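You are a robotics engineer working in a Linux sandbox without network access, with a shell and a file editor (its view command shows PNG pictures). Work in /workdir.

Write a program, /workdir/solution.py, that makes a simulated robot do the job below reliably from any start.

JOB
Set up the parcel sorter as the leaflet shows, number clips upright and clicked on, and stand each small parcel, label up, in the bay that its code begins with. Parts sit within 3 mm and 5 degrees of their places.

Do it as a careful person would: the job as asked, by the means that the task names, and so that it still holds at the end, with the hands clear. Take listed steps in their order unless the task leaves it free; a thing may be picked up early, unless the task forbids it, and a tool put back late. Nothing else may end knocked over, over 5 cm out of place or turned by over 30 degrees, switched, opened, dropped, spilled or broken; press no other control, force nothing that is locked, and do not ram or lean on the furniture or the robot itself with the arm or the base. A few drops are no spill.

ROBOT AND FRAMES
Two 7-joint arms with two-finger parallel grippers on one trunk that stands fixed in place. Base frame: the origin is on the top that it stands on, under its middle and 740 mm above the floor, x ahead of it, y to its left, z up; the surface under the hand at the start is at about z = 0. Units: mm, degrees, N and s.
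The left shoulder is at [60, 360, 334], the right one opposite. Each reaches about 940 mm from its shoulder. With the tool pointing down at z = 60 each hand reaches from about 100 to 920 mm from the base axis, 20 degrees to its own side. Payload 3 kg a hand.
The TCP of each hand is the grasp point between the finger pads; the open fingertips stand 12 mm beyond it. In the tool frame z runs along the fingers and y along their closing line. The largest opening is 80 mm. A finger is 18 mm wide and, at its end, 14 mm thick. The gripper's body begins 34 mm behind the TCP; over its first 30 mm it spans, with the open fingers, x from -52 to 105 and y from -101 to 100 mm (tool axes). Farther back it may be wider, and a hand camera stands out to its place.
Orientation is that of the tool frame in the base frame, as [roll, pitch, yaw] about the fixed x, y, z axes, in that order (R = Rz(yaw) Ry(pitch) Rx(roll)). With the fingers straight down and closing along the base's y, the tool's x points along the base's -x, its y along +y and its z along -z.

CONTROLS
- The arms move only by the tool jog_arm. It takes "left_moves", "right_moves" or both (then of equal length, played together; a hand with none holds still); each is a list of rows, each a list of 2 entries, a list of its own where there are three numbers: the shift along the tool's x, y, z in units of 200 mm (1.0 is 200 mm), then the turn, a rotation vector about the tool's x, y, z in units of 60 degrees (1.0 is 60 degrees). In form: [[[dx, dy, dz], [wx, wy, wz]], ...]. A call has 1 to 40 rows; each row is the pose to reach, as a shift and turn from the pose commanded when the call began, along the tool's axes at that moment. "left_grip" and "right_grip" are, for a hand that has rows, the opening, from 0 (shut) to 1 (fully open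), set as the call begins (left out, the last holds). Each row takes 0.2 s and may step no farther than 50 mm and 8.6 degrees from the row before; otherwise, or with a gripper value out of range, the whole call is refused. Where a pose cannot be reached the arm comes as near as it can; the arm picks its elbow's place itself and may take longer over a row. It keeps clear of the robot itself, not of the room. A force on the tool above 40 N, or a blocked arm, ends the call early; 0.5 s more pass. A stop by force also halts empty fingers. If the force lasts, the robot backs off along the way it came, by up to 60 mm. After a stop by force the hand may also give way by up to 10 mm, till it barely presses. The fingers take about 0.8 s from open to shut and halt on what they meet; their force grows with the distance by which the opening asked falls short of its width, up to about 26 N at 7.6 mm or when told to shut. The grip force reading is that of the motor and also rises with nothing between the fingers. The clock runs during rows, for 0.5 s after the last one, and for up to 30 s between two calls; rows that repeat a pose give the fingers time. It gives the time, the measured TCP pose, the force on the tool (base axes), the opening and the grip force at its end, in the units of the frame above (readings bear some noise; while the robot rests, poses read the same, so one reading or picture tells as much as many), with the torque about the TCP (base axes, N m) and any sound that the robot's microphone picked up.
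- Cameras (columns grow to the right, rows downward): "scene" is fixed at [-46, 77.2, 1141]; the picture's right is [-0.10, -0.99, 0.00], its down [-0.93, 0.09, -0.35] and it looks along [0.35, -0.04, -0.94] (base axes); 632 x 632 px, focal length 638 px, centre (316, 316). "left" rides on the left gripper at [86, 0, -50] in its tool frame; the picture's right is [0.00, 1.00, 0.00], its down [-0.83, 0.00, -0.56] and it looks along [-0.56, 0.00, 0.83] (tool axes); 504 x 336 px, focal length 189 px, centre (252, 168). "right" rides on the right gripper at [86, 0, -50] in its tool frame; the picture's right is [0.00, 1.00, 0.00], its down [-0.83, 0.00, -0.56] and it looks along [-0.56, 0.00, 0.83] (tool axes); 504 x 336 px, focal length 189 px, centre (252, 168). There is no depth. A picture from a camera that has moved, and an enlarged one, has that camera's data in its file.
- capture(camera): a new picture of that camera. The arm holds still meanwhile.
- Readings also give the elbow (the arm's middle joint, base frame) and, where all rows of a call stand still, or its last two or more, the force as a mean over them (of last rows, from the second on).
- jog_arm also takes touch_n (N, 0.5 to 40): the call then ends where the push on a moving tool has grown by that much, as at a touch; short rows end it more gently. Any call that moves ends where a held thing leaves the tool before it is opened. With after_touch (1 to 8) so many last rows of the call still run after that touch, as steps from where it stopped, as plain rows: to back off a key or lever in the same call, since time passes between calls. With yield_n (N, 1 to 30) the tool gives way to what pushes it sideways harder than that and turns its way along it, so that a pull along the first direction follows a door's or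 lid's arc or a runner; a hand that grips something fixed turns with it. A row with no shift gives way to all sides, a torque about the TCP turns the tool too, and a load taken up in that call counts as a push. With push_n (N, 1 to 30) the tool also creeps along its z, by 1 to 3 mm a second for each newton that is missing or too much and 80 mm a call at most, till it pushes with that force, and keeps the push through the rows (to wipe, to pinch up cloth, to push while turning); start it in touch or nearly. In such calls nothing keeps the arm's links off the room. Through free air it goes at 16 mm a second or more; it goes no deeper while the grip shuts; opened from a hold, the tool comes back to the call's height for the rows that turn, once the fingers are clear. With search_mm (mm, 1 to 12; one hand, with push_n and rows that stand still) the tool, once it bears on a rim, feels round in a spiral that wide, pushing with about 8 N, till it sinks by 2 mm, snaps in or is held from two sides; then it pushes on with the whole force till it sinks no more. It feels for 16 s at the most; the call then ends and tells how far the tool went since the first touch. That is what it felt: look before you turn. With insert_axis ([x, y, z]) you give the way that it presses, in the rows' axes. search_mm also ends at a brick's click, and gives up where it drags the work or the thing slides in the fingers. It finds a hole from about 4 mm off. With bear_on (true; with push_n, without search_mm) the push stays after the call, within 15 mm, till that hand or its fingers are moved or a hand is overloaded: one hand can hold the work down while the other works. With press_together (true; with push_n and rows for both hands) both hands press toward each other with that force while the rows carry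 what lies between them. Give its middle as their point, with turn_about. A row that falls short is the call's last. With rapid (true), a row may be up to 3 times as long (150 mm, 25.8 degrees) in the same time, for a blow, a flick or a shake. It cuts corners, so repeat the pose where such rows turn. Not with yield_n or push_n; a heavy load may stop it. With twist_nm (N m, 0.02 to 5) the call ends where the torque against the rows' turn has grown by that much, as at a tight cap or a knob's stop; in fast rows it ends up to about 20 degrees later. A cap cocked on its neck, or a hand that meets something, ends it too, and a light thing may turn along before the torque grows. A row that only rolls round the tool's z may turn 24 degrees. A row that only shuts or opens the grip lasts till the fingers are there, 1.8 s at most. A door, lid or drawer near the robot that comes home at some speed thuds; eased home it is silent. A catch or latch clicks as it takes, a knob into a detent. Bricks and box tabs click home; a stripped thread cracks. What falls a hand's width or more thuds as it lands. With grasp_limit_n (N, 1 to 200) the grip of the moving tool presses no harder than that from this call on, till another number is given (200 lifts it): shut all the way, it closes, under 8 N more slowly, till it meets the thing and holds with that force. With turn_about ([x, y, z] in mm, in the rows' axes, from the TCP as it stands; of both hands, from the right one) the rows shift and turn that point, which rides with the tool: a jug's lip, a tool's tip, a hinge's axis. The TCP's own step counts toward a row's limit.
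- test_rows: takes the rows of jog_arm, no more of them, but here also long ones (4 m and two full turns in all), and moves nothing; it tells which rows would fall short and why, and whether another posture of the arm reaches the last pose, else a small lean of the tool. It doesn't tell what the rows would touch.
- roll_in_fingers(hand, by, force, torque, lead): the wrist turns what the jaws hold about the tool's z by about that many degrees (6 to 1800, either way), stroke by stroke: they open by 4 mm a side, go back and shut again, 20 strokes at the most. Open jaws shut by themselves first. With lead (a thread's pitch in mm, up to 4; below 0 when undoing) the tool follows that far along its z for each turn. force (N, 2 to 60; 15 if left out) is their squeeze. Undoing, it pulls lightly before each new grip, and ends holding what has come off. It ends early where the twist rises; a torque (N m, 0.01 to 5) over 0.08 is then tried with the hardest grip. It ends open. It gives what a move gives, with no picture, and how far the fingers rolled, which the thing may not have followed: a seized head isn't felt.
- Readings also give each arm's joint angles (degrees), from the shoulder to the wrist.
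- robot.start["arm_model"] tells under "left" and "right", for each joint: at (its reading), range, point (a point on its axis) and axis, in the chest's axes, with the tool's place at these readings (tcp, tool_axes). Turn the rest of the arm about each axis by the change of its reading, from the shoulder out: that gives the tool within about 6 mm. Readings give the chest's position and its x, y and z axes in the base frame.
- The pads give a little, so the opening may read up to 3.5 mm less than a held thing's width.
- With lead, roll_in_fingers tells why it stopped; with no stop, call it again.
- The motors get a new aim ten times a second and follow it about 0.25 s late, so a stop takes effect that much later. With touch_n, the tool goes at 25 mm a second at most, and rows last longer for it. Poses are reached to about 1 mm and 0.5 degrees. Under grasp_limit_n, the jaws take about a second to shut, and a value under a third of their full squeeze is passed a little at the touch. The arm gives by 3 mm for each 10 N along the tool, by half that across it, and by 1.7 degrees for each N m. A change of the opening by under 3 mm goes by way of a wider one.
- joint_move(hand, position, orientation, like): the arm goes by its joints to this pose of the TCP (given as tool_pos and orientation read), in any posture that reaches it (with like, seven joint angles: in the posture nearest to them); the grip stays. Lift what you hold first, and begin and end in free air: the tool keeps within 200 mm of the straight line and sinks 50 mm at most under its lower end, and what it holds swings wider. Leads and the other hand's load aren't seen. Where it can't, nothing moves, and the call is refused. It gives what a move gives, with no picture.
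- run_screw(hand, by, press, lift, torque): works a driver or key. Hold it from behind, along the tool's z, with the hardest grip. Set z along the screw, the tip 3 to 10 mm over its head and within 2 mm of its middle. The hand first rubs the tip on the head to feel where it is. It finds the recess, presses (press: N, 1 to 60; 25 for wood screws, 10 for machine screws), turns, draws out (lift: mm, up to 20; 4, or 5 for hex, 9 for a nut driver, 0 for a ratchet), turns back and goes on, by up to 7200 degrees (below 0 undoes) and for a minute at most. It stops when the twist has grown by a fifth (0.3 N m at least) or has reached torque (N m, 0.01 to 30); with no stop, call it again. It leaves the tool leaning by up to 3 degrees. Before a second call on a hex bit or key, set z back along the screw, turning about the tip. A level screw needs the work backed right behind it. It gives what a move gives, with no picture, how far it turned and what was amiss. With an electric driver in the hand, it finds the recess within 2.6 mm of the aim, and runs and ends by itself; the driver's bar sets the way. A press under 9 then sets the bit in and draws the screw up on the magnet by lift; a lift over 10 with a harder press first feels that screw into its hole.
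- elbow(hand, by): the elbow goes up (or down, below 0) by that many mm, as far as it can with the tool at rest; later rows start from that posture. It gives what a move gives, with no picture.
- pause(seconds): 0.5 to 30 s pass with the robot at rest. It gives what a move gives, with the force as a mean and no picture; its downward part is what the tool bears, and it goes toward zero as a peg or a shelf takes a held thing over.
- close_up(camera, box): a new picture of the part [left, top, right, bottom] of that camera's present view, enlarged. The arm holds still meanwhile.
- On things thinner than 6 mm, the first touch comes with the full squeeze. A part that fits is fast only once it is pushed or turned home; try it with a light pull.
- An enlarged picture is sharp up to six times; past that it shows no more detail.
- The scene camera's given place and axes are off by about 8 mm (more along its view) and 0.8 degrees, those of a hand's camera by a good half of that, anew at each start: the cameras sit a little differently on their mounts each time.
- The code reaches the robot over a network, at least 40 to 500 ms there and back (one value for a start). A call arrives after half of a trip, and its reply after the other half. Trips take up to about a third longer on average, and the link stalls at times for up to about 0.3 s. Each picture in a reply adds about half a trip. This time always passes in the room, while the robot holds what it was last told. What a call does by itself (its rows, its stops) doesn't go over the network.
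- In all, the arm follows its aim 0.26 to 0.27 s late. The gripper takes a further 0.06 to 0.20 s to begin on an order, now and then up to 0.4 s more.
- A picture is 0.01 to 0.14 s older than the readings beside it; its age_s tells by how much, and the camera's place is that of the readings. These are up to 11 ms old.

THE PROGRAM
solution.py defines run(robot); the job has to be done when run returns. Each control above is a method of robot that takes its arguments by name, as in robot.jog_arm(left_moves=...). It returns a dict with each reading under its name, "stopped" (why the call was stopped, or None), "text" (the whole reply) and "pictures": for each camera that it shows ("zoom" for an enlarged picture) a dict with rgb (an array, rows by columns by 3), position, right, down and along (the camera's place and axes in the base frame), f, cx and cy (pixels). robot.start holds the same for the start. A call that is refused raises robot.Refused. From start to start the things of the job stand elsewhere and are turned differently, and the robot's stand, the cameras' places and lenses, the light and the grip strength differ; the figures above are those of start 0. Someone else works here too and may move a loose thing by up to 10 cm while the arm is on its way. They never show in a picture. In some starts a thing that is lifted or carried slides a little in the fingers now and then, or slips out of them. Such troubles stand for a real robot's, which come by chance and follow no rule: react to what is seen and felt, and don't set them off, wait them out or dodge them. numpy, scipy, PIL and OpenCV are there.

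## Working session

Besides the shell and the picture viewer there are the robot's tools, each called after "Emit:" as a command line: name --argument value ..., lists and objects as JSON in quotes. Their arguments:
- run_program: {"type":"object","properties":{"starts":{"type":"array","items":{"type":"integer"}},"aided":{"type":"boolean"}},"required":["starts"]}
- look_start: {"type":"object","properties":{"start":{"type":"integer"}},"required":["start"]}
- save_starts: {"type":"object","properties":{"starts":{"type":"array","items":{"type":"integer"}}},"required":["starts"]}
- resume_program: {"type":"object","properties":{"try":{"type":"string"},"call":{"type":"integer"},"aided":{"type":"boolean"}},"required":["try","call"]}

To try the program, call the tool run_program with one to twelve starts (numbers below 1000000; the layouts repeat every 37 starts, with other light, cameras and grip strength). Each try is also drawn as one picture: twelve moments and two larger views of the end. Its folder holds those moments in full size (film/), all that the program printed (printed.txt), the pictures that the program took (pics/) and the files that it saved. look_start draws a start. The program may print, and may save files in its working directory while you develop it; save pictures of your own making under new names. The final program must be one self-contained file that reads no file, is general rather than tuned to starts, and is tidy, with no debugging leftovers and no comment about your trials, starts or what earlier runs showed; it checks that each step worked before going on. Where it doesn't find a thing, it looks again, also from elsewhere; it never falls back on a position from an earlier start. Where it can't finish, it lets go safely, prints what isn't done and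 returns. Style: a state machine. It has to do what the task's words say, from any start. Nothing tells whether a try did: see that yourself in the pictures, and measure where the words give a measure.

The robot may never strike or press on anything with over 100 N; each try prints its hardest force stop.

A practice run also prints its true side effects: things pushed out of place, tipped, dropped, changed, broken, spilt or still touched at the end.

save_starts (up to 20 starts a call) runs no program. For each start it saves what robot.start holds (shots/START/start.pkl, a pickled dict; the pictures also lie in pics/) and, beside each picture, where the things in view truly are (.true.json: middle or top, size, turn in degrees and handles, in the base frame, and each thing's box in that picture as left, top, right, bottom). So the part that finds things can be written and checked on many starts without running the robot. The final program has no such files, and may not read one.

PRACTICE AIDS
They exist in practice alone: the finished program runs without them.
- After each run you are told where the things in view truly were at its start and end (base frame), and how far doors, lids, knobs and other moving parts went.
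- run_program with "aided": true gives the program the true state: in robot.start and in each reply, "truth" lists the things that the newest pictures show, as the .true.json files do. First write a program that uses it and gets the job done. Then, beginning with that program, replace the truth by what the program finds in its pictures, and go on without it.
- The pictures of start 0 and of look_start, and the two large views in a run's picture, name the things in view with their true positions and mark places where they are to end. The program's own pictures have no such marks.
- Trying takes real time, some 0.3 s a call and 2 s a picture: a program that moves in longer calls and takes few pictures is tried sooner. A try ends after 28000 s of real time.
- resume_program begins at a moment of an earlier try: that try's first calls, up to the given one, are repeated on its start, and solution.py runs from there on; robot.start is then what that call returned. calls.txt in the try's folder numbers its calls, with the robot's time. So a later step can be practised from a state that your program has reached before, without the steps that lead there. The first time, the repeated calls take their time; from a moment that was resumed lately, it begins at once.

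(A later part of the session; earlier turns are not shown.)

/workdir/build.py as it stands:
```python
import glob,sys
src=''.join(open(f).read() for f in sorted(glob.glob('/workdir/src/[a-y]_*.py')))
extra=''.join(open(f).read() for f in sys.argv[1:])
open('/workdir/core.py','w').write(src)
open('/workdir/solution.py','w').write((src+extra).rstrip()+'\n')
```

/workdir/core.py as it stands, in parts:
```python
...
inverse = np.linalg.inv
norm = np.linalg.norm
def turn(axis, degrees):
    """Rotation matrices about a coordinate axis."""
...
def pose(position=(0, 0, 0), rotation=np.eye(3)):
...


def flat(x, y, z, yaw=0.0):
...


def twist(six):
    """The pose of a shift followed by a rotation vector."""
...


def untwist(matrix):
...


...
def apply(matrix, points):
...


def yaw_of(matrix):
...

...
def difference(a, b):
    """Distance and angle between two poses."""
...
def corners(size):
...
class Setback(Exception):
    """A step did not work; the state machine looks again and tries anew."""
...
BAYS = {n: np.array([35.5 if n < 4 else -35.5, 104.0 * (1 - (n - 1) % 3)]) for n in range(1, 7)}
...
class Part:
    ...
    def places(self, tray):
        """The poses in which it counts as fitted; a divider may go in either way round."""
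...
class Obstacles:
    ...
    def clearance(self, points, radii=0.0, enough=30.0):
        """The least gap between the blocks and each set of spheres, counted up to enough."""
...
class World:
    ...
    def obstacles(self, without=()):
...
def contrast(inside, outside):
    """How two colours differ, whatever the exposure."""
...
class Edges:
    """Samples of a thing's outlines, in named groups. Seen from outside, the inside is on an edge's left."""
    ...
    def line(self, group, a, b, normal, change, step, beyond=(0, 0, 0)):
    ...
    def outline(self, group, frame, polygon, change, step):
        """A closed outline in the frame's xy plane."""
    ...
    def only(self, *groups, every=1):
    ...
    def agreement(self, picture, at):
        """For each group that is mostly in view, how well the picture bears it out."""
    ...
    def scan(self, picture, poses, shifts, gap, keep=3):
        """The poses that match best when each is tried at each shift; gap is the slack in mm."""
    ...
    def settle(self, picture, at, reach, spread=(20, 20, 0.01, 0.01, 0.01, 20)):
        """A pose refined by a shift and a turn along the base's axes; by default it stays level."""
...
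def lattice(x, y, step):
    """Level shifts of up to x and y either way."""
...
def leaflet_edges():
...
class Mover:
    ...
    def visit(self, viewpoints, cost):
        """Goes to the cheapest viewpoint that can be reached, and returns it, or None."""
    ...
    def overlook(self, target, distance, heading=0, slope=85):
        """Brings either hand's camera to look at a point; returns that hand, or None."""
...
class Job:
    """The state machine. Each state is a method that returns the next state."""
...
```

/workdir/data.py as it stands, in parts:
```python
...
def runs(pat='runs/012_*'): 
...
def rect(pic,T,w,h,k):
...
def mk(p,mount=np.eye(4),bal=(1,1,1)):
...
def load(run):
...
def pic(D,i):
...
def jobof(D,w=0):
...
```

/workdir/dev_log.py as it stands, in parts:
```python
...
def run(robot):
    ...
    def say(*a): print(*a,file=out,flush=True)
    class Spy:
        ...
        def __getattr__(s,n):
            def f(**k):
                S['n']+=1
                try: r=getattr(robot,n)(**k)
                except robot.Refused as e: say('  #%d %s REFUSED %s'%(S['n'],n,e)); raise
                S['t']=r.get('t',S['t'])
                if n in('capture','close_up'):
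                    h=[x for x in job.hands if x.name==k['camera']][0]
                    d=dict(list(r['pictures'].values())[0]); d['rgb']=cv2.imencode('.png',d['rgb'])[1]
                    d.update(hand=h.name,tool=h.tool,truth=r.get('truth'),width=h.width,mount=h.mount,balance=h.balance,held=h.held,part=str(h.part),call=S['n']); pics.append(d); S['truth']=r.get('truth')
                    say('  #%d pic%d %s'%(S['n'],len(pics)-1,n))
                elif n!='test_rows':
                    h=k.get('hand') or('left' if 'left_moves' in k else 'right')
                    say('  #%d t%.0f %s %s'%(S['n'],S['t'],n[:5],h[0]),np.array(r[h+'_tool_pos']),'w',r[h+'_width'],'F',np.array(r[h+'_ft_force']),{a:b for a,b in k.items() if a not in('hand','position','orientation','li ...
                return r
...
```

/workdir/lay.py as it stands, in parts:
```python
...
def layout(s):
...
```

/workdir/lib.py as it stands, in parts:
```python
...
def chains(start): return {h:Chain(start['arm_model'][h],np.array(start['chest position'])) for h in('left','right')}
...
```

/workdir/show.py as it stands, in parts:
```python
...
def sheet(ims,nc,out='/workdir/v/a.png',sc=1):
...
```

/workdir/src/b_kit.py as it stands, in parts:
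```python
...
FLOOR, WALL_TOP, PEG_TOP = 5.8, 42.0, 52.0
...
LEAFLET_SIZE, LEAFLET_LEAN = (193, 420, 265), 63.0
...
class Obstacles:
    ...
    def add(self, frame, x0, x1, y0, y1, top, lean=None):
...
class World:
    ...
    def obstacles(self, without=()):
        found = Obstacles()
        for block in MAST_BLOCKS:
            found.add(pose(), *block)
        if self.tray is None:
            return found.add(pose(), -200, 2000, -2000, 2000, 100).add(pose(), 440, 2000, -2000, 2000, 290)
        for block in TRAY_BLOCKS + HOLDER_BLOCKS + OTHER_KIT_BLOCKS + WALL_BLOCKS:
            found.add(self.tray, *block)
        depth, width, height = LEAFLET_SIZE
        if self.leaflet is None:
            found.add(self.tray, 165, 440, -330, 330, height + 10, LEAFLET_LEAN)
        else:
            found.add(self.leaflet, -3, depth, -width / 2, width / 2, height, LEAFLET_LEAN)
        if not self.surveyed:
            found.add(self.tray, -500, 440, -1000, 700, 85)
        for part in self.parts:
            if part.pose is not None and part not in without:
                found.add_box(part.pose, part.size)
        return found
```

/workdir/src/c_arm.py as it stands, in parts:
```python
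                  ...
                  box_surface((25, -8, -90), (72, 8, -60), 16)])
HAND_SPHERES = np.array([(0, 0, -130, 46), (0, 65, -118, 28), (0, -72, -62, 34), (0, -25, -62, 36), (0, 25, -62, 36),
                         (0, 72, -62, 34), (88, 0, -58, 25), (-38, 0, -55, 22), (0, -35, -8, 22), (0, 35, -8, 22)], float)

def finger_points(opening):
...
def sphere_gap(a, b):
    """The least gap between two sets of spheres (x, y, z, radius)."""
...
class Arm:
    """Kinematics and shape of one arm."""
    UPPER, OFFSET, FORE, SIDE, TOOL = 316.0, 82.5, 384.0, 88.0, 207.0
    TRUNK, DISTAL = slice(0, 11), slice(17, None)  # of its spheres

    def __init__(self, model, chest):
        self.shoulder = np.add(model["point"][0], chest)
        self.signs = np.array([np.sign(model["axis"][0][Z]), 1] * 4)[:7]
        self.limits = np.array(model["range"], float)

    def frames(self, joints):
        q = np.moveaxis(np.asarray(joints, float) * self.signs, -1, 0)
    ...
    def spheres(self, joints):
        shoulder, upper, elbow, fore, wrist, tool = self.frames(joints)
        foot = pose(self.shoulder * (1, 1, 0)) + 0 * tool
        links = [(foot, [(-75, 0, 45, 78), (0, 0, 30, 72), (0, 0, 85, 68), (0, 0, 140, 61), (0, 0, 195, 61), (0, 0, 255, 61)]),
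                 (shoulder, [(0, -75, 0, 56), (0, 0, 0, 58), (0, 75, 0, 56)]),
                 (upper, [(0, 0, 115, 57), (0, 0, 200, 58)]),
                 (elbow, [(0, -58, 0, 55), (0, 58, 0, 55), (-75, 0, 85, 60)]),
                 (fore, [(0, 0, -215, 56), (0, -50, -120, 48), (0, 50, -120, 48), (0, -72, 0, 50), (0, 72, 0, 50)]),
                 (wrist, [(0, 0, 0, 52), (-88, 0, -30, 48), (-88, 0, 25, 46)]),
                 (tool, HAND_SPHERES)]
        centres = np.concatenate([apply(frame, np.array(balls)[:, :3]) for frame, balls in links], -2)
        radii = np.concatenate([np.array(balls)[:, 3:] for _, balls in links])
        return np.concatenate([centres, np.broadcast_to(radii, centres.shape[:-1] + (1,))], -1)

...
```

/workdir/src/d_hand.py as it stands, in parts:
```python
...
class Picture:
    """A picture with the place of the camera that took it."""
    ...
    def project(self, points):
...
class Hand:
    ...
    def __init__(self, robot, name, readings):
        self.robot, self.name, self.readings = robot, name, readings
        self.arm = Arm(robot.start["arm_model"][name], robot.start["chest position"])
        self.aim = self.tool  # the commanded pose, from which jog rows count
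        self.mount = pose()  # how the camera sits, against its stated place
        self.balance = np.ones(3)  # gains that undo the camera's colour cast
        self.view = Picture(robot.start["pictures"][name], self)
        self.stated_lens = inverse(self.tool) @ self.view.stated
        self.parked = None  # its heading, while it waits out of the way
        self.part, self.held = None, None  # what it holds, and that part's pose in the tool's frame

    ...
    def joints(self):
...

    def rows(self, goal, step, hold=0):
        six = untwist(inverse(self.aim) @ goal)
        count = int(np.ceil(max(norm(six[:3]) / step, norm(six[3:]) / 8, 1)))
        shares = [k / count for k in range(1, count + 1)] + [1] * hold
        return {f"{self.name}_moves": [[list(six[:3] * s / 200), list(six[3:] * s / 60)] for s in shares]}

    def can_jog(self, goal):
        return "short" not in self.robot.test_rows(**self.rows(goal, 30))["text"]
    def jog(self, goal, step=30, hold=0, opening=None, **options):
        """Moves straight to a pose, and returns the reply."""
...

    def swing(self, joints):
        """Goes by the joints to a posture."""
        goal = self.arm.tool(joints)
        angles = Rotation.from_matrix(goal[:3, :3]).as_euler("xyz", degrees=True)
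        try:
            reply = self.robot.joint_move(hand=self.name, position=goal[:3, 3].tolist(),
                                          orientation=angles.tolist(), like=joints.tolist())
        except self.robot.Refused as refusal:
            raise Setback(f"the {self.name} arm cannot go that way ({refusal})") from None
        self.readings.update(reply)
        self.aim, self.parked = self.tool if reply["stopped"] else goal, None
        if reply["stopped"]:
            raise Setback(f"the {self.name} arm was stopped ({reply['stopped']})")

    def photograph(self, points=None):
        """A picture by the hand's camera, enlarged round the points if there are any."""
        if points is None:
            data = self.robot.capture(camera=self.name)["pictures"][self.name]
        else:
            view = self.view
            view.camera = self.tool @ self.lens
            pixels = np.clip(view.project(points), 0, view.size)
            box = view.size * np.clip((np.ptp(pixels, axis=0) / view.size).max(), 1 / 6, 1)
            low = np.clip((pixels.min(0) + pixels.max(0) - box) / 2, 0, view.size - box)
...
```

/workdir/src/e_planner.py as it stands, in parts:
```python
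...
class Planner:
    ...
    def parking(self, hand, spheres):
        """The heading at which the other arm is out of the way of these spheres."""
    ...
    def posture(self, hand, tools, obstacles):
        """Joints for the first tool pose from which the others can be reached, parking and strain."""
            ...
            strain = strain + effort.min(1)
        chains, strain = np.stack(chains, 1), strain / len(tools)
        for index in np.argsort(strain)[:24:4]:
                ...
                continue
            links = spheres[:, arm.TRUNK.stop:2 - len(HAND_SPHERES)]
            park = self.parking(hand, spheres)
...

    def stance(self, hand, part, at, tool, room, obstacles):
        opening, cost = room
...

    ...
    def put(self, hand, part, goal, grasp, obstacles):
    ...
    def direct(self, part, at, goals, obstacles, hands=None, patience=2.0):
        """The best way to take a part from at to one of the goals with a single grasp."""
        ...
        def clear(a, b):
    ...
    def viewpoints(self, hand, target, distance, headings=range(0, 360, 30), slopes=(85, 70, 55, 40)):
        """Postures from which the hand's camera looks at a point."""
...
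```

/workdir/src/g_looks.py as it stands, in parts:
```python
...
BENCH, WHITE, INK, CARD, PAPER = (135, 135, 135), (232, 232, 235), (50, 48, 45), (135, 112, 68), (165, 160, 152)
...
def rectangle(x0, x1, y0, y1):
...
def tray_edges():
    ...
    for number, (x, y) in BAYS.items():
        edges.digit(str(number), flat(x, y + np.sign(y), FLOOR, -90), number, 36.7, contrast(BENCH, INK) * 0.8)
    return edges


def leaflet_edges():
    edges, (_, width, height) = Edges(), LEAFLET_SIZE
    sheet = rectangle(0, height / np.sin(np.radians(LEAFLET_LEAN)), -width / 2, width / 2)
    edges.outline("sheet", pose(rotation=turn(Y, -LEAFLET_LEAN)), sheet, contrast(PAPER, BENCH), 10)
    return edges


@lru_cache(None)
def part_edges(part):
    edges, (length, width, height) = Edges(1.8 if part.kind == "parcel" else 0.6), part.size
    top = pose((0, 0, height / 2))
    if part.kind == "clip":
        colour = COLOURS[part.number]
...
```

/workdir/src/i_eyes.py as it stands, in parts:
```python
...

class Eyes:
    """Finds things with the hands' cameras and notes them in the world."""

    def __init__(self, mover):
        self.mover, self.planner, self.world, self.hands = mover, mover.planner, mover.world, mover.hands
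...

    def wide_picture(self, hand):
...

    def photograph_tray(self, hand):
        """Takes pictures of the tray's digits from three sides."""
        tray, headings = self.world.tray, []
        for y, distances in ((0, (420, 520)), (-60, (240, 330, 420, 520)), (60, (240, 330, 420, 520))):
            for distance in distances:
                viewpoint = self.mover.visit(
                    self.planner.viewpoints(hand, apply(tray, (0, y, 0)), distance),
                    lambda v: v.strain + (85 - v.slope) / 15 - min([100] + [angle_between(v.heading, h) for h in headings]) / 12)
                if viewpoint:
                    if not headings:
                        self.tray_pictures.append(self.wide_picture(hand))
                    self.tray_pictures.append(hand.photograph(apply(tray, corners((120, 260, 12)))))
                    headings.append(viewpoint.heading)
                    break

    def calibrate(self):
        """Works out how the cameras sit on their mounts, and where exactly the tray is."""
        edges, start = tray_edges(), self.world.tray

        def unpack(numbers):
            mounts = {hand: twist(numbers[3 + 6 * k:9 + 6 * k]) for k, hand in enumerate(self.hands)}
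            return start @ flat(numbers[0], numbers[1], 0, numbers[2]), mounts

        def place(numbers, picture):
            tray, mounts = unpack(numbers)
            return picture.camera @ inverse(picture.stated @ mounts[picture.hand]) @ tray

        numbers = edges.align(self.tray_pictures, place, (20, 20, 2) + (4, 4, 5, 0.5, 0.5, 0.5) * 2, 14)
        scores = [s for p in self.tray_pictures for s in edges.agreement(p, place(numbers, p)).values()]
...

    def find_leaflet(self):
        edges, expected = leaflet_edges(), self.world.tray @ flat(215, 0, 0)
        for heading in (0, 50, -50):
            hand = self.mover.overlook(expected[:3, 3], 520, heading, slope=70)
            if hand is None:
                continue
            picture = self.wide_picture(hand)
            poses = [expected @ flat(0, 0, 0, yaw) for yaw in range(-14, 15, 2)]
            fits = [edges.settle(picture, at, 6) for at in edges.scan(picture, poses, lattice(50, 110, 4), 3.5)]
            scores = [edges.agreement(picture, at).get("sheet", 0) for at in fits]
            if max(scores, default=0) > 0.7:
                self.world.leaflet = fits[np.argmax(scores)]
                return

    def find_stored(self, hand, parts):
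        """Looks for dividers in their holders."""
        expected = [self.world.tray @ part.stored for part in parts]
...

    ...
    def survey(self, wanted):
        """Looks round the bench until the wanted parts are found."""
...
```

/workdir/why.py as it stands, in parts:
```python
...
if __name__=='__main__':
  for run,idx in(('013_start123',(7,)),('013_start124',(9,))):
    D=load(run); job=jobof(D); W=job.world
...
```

View /workdir/v/a.png

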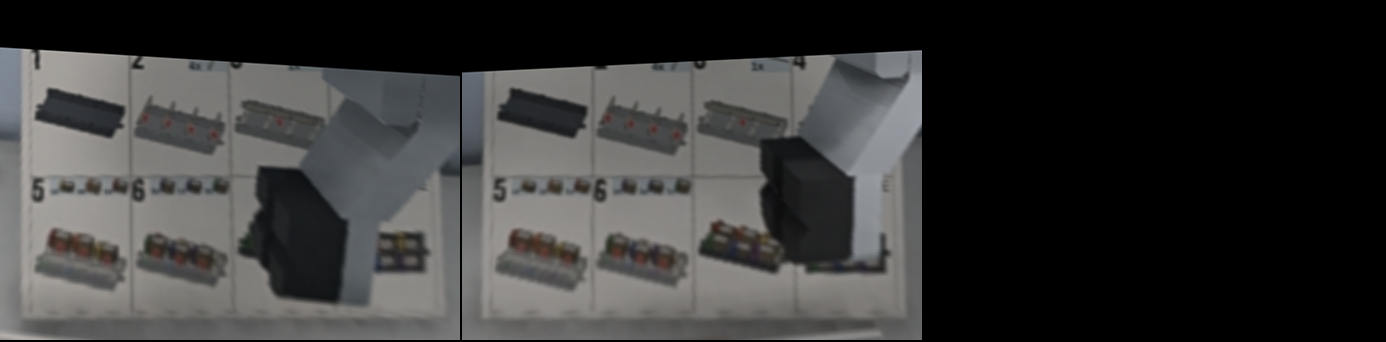

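```bash
cd /workdir && cat > t.py <<'E'
from data import *
from show import sheet
import json
D=load('013_start124'); W=D['worlds'][0]; E=leaflet_edges(); ims=[]
at=flat(610,-102,0,1)@flat(-93,0,0); print(W[1][:3,3],yaw_of(W[1]),at[:3,3])
T=at@pose(rotation=turn(Y,-63))@flat(150,0,0,-90)
im=rect(pic(D,9),T,440,320,.4).clip(0,255).astype(np.uint8)
for u in range(-200,201,20): cv2.line(im,(int((u+220)/.4),785),(int((u+220)/.4),800),(255,0,255)); cv2.putText(im,str(u),(int((u+220)/.4)-12,780),0,.35,(255,0,255))
for v in range(0,301,20): cv2.line(im,(0,int((310-v)/.4)),(12,int((310-v)/.4)),(255,0,255)); cv2.putText(im,str(v),(14,int((310-v)/.4)+4),0,.35,(255,0,255))
sheet([im],1)
E
python t.py
```

```text
[ 517.47 -104.7    -0.  ] 0.6446154544332198 [ 517.01 -103.62    0.  ]
```

View /workdir/v/a.png

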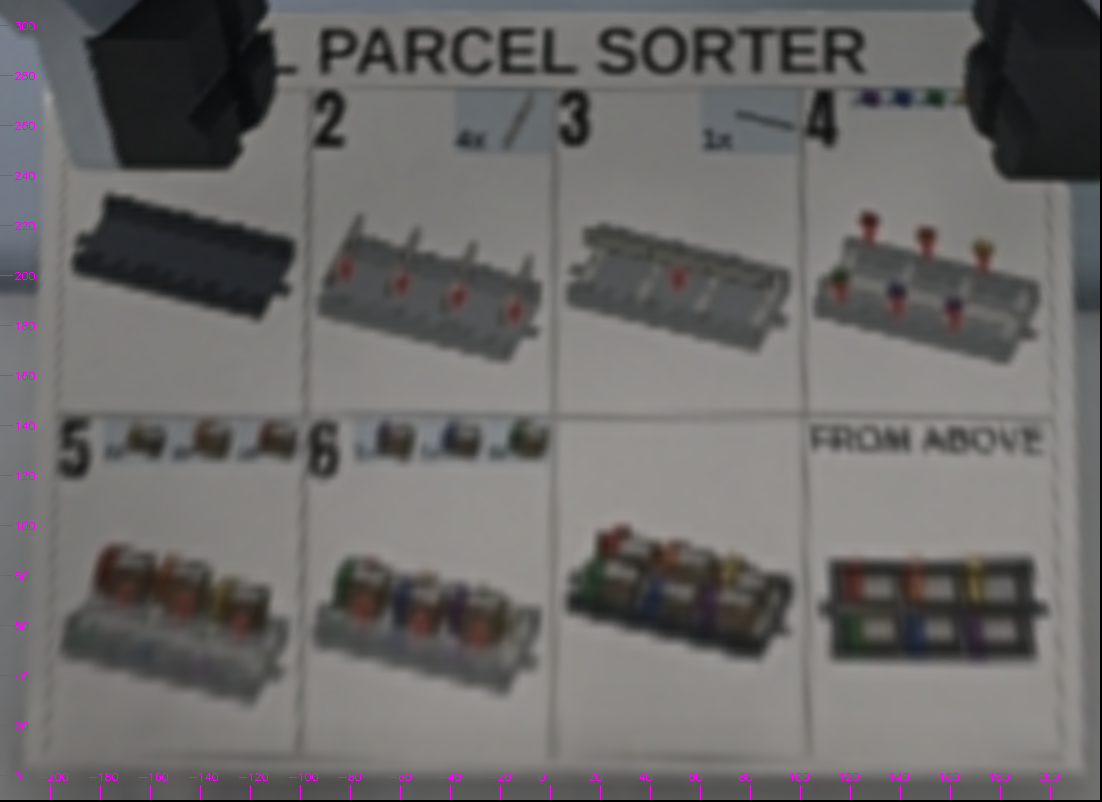

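```bash
cd /workdir && python - <<'E'
import re
def sub(f,a,b,c=1):
    s=open(f).read(); assert a in s,(f,a); open(f,'w').write(s.replace(a,b,c))
s=open('src/g_looks.py').read()
a=s.index('def leaflet_edges'); b=s.index('@lru_cache(None)\ndef part_edges')
s=s[:a]+'''def leaflet_edges():
    """The leaflet's three darkest drawings, and the rim of its sheet."""
    edges, sheet = Edges(1.5), pose(rotation=turn(Y, -LEAFLET_LEAN) @ turn(Z, -90))
    drawings = {"tray": [(-195, 201), (-117, 181), (-104, 213), (-182, 230)], "above": rectangle(110.4, 192.5, 46, 86.5),
                "sorter": [(6, 66), (83, 46.5), (96, 79), (19, 97)]}
    for group, polygon in drawings.items():
        edges.outline(group, sheet, polygon, contrast(INK, PAPER), 6)
    edges.outline("sheet", sheet, rectangle(-210, 210, 0, 297), contrast(PAPER, BENCH), 20)
    return edges


'''+s[b:]
open('src/g_looks.py','w').write(s)
sub('src/g_looks.py','flat(x, y + np.sign(y), FLOOR, -90)','flat(x, y + 1.2 * np.sign(y), FLOOR, -90)')
sub('src/b_kit.py','found.add(self.leaflet, -3, depth','found.add(self.leaflet, 0, depth')
sub('src/c_arm.py','(0, 65, -118, 28), (0, -72, -62, 34)','(0, 65, -118, 25), (0, -72, -62, 42)')
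sub('src/c_arm.py','(88, 0, -58, 25)','(88, 0, -58, 31)')
sub('src/c_arm.py','(0, 0, 140, 61), (0, 0, 195, 61), (0, 0, 255, 61)','(0, 0, 140, 64), (0, 0, 195, 63), (0, 0, 255, 59)')
sub('src/c_arm.py','(0, -75, 0, 56), (0, 0, 0, 58)','(0, -75, 0, 58), (0, 0, 0, 58)')
sub('src/c_arm.py','(0, -72, 0, 50), (0, 72, 0, 50)','(0, -52, 0, 50), (0, 72, 0, 59)')
sub('src/c_arm.py','(-88, 0, -30, 48), (-88, 0, 25, 46)','(-88, 0, -30, 53), (-88, 0, 25, 49)')
E
python build.py && cat > t.py <<'E'
from data import *
from lay import layout
M=pickle.load(open('mounts.pkl','rb')); E=leaflet_edges()
def fit(p,tray):
    e=tray@flat(215,0,0); marks=E.only('tray','above','sorter')
    fits=[E.settle(p,at,6) for at in marks.scan(p,[e@flat(0,0,0,y) for y in range(-14,15,2)],lattice(50,110,4),3.5)]
    sc=[E.agreement(p,a) for a in fits]; i=np.argmax([sum(s.values()) for s in sc]); a=fits[i]
    print((inverse(tray)@a)[:2,3],a[:2,3],round(yaw_of(a),1),{str(k):round(float(v),2) for k,v in sc[i].items()},end=' ')
def tr(k):
    L=[t for t in layout(k) if 'leaf' in t['name']]
    print((flat(*L[0]['centre'][:2],0,(L[0]['yaw']+45)%90-45)@flat(-93,0,0))[:2,3] if L else '')
for k,(d,D) in enumerate(runs()):
    q=[p for p in D['log'] if p['tag']=='zone'][1]; fit(mk(q,M[d][q['hand']],M[d][q['hand']+'b']),D['tray']); tr(k)
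for r,I,k in(('013_start123',(9,10,11),12),('013_start124',(9,),13)):
    D=load(r)
    for i in I: fit(pic(D,i),D['worlds'][0][0]); tr(k)
E
python t.py
```

```text
[231.93  22.12] [542.53  77.12] 1.3 {'sheet': 0.88, 'sorter': 0.94, 'tray': 0.95} 
[225.49 -18.47] [536.09  86.53] -2.4 {'sheet': 0.89, 'sorter': 0.93, 'tray': 0.97} 
[228.54  -5.15] [539.14 -50.15] 0.3 {'sheet': 0.88, 'sorter': 0.86, 'tray': 0.98} 
[213.42 -51.  ] [524.02 104.  ] 6.3 {'sheet': 0.95, 'tray': 1.0} [524.51 105.28]
[187.11  14.56] [497.71  69.56] -3.0 {'sheet': 0.85, 'sorter': 0.97, 'tray': 1.0} 
[202.78 -15.64] [ 513.38 -360.64] -4.9 {'sheet': 0.91, 'sorter': 0.96, 'tray': 1.0} [ 514.35 -359.89]
[201.59  16.87] [512.19  71.87] 3.9 {'sheet': 0.94, 'sorter': 0.97, 'tray': 1.0} 
[227.3   -0.86] [537.9   54.14] 0.1 {'sheet': 0.84, 'sorter': 0.94, 'tray': 0.97} 
[202.86 -54.45] [513.46  50.55] 4.6 {'sheet': 0.95, 'sorter': 0.98, 'tray': 1.0} 
[224.72  -0.31] [535.32 154.69] 0.1 {'sheet': 0.91, 'sorter': 0.98, 'tray': 1.0} 
[212.86  40.49] [523.46  95.49] -5.4 {'sheet': 0.96, 'sorter': 0.95, 'tray': 1.0} 
[204.02 -21.33] [514.62  33.67] 1.2 {'sheet': 0.9, 'sorter': 0.91, 'tray': 0.99} 
[202.78 -35.62] [514.03  69.07] -4.0 {'above': 0.99, 'sheet': 0.66, 'sorter': 0.95, 'tray': 1.0} 
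[203.07 -35.65] [514.31  69.03] -4.3 {'above': 0.99, 'sheet': 0.61, 'sorter': 0.96, 'tray': 0.99} 
[203.48 -35.5 ] [514.73  69.18] -4.1 {'above': 0.96, 'sheet': 0.72, 'sorter': 0.95, 'tray': 1.0} 
[206.15  41.46] [ 517.59 -105.07] 0.7 {'above': 0.99, 'sheet': 0.68, 'sorter': 0.96, 'tray': 0.99} [ 517.01 -103.62]
```

```bash
cd /workdir && cat > ed.py <<'E'
def sub(f,a,b,c=1):
    f='/workdir/src/'+f if '/' not in f else f
    s=open(f).read(); assert a in s,(f,a); open(f,'w').write(s.replace(a,b,c))
def between(f,a,b,new):
    """replace from a (inclusive) to b (exclusive)"""
    f='/workdir/src/'+f if '/' not in f else f
    s=open(f).read(); i=s.index(a); j=s.index(b,i+1) if b else len(s); open(f,'w').write(s[:i]+new+s[j:])
E
python - <<'E'
from ed import *
between('i_eyes.py','    def photograph_tray','    def calibrate','''    def photograph_tray(self, hand):
        """Takes pictures of the tray's digits from the sides that tell most about camera and tray."""
        tray = self.world.tray
        digits = np.array([(*xy, FLOOR) for xy in BAYS.values()])

        def information(viewpoint):
            def pixels(numbers):
                view = hand.view_from(hand.arm.tool(viewpoint.joints), twist(numbers[3:]))
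                return view.project(apply(tray @ flat(*numbers[:2], 0, numbers[2]), digits))

            seen = pixels(np.zeros(9))
            slopes = np.array([(pixels(step / 100) - seen)[hand.view.clear(seen)].ravel() * 100 for step in np.eye(9)])
            return slopes @ slopes.T / 0.1 ** 2

        gains = {viewpoint: information(viewpoint) for y, distance in itertools.product((-130, 0, 130), (240, 420))
                 for viewpoint in self.planner.viewpoints(hand, apply(tray, (0, y, 0)), distance, slopes=(85, 60))}
        known = np.diag(np.array(TRAY_SPREAD + MOUNT_SPREAD, float) ** -2)
        for count in range(4):
            viewpoint = self.mover.visit(gains, lambda v: 0.15 * v.strain - np.linalg.slogdet(known + gains[v])[1])
            if viewpoint is None:
                raise Setback(f"the {hand.name} camera cannot be brought over the tray")
            known = known + gains.pop(viewpoint)
            if count == 0:
                self.wide_picture(hand)
            self.tray_pictures.append(hand.photograph(apply(tray, corners((120, 260, 12)))))

''')
sub('i_eyes.py','(20, 20, 2) + (4, 4, 5, 0.5, 0.5, 0.5) * 2','TRAY_SPREAD + MOUNT_SPREAD * 2')
sub('i_eyes.py','\n\n\nclass Eyes','\nTRAY_SPREAD, MOUNT_SPREAD = (20, 20, 2), (4, 4, 5, 0.5, 0.5, 0.5)  # how far off they may be before calibration\n\n\nclass Eyes')
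between('i_eyes.py','    def find_leaflet','    def find_stored','''    def find_leaflet(self):
        edges, expected = leaflet_edges(), self.world.tray @ flat(215, 0, 0)
        poses = [expected @ flat(0, 0, 0, yaw) for yaw in range(-14, 15, 2)]
        for heading in (0, 50, -50):
            hand = self.mover.overlook(apply(expected, (30, 0, 60)), 480, heading, slope=70)
            if hand is None:
                continue
            picture = self.wide_picture(hand)
            for at in edges.scan(picture, poses, lattice(60, 110, 4), 3.5):
                at = edges.settle(picture, at, 6)
                if sum(score > 0.8 for score in edges.agreement(picture, at).values()) >= 2:
                    self.world.leaflet = at
                    return
        raise Setback("the leaflet is not to be seen")

''')
sub('d_hand.py','self.view = Picture(robot.start["pictures"][name], self)','self.view = self.picture(robot.start["pictures"][name])')
between('d_hand.py','    def photograph',None,'''    def picture(self, data):
        fingers = apply(self.tool, finger_points(self.width))
        return Picture(data, self, (fingers[::2], fingers[1::2]))

    def view_from(self, tool, error=np.eye(4)):
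        """A stand-in for the wide picture that the camera would take with the tool at a pose."""
        self.view.camera = tool @ self.lens @ error
        return self.view

    def photograph(self, points=None):
        """A picture by the hand's camera, enlarged round the points if there are any."""
        if points is None:
            return self.picture(self.robot.capture(camera=self.name)["pictures"][self.name])
        view = self.view_from(self.tool)
        pixels = np.clip(view.project(points), 0, view.size)
        box = view.size * np.clip((np.ptp(pixels, axis=0) / view.size).max(), 1 / 6, 1)
        low = np.clip((pixels.min(0) + pixels.max(0) - box) / 2, 0, view.size - box)
        box = [int(round(edge)) for edge in (*low, *(low + box))]
        return self.picture(self.robot.close_up(camera=self.name, box=box)["pictures"]["zoom"])


''')
between('d_hand.py','    def rows(','    def jog','''    def rows(self, goal, step, hold=0):
        six = untwist(inverse(self.aim) @ goal)
        count = int(np.ceil(max(norm(six[:3]) / step, norm(six[3:]) / 8, 1)))
        shares = [k / count for k in range(1, count + 1)] + [1] * hold
        return {f"{self.name}_moves": [[list(six[:3] * s / 200), list(six[3:] * s / 60)] for s in shares]}

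''')
between('d_hand.py','    def swing','    def picture','''    def swing(self, joints):
        """Goes by the joints to a posture. If that is refused, the tool is jogged along the same way."""
        goal = self.arm.tool(joints)
        angles = Rotation.from_matrix(goal[:3, :3]).as_euler("xyz", degrees=True)
        try:
            reply = self.robot.joint_move(hand=self.name, position=goal[:3, 3].tolist(),
                                          orientation=angles.tolist(), like=joints.tolist())
            self.readings.update(reply)
            self.aim, self.parked = self.tool if reply["stopped"] else goal, None
        except self.robot.Refused:
            count = int(np.abs(joints - self.joints).max() / 15) + 2
            for tool in self.arm.tool(np.linspace(self.joints, joints, count)[1:]):
                if self.jog(tool)["stopped"] or max(difference(self.tool, tool)) > 12:
                    self.aim = self.tool
                    break
        if max(difference(self.tool, goal)) > 5:
            raise Setback(f"the {self.name} arm did not get where it was sent")

''')
between('e_planner.py','        chains, strain = np.stack','    def stance','''        chains = np.stack(chains, 1)[::2]
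        spheres = arm.spheres(chains)
        links = spheres[..., arm.LINKS, :]
        own_gap = sphere_gap(spheres[..., arm.TRUNK, :], spheres[..., arm.DISTAL, :]).min(1)
        strain = strain[::2] / len(tools) + np.maximum(0, 35 - own_gap) / 8
        usable = np.flatnonzero((own_gap > 12) & (obstacles.clearance(links[..., :3], links[..., 3]).min(1) > 8))
        for index in usable[np.argsort(strain[usable])][::3]:
            park = self.parking(hand, spheres[index])
            if park is not None:
                return chains[index, 0], park, strain[index]
        return None

''')
sub('e_planner.py','links = spheres[:, arm.TRUNK.stop:2 - len(HAND_SPHERES)]','links = spheres[:, arm.LINKS]')
sub('c_arm.py','TRUNK, DISTAL = slice(0, 11), slice(17, None)  # of its spheres','TRUNK, LINKS, DISTAL = slice(0, 11), slice(11, 24), slice(17, None)  # of its spheres')
sub('/workdir/dev_log.py',"say('  #%d %s REFUSED %s'%(S['n'],n,e))","say('  #%d %s REFUSED %s'%(S['n'],n,str(e)[:90]),np.array(k.get('like',0)),[h.joints for h in job.hands if h.name==k.get('hand')])")
E
cat > dev_s.py <<'E'


def _survey(self):
    self.eyes.find_leaflet(); self.eyes.survey(self.world.parts); self.world.surveyed=True
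    print('missing',[str(p) for p in self.world.parts if p.pose is None])
Job.survey=_survey
E
python build.py dev_s.py dev_log.py; python - <<'E'
from data import *
import time
D=load('013_start123'); job=jobof(D); W=job.world
for i,part in enumerate(W.parts):
    t=time.time(); T=job.planner.direct(part,part.pose,part.places(W.tray),W.obstacles([part])); print(part,T and (T.pick.hand.name,round(T.grasp.cost+T.pick.cost+T.put.cost,1)),round(time.time()-t,1),end='; ')
    part.pose=part.places(W.tray)[0]
E
```

```text
short divider 1 ('right', np.float64(2.3)) 0.2; short divider 2 ('left', np.float64(6.1)) 3.8; short divider 3 ('left', np.float64(4.6)) 1.8; short divider 4 ('left', np.float64(6.5)) 4.0; long divider ('right', np.float64(2.6)) 0.4; clip 1 ('left', np.float64(5.2)) 1.0; clip 2 ('left', np.float64(0.7)) 0.1; clip 3 None 4.3; clip 4 ('right', np.float64(3.0)) 0.4; clip 5 None 0.4; clip 6 ('left', np.float64(4.4)) 0.9; parcel 1 ('right', np.float64(2.0)) 0.1; parcel 2 ('left', np.float64(1.4)) 0.0; parcel 3 None 2.6; parcel 4 ('right', np.float64(2.8)) 0.6; parcel 5 ('left', np.float64(6.6)) 8.2; parcel 6 ('left', np.float64(3.4)) 2.1; 
```

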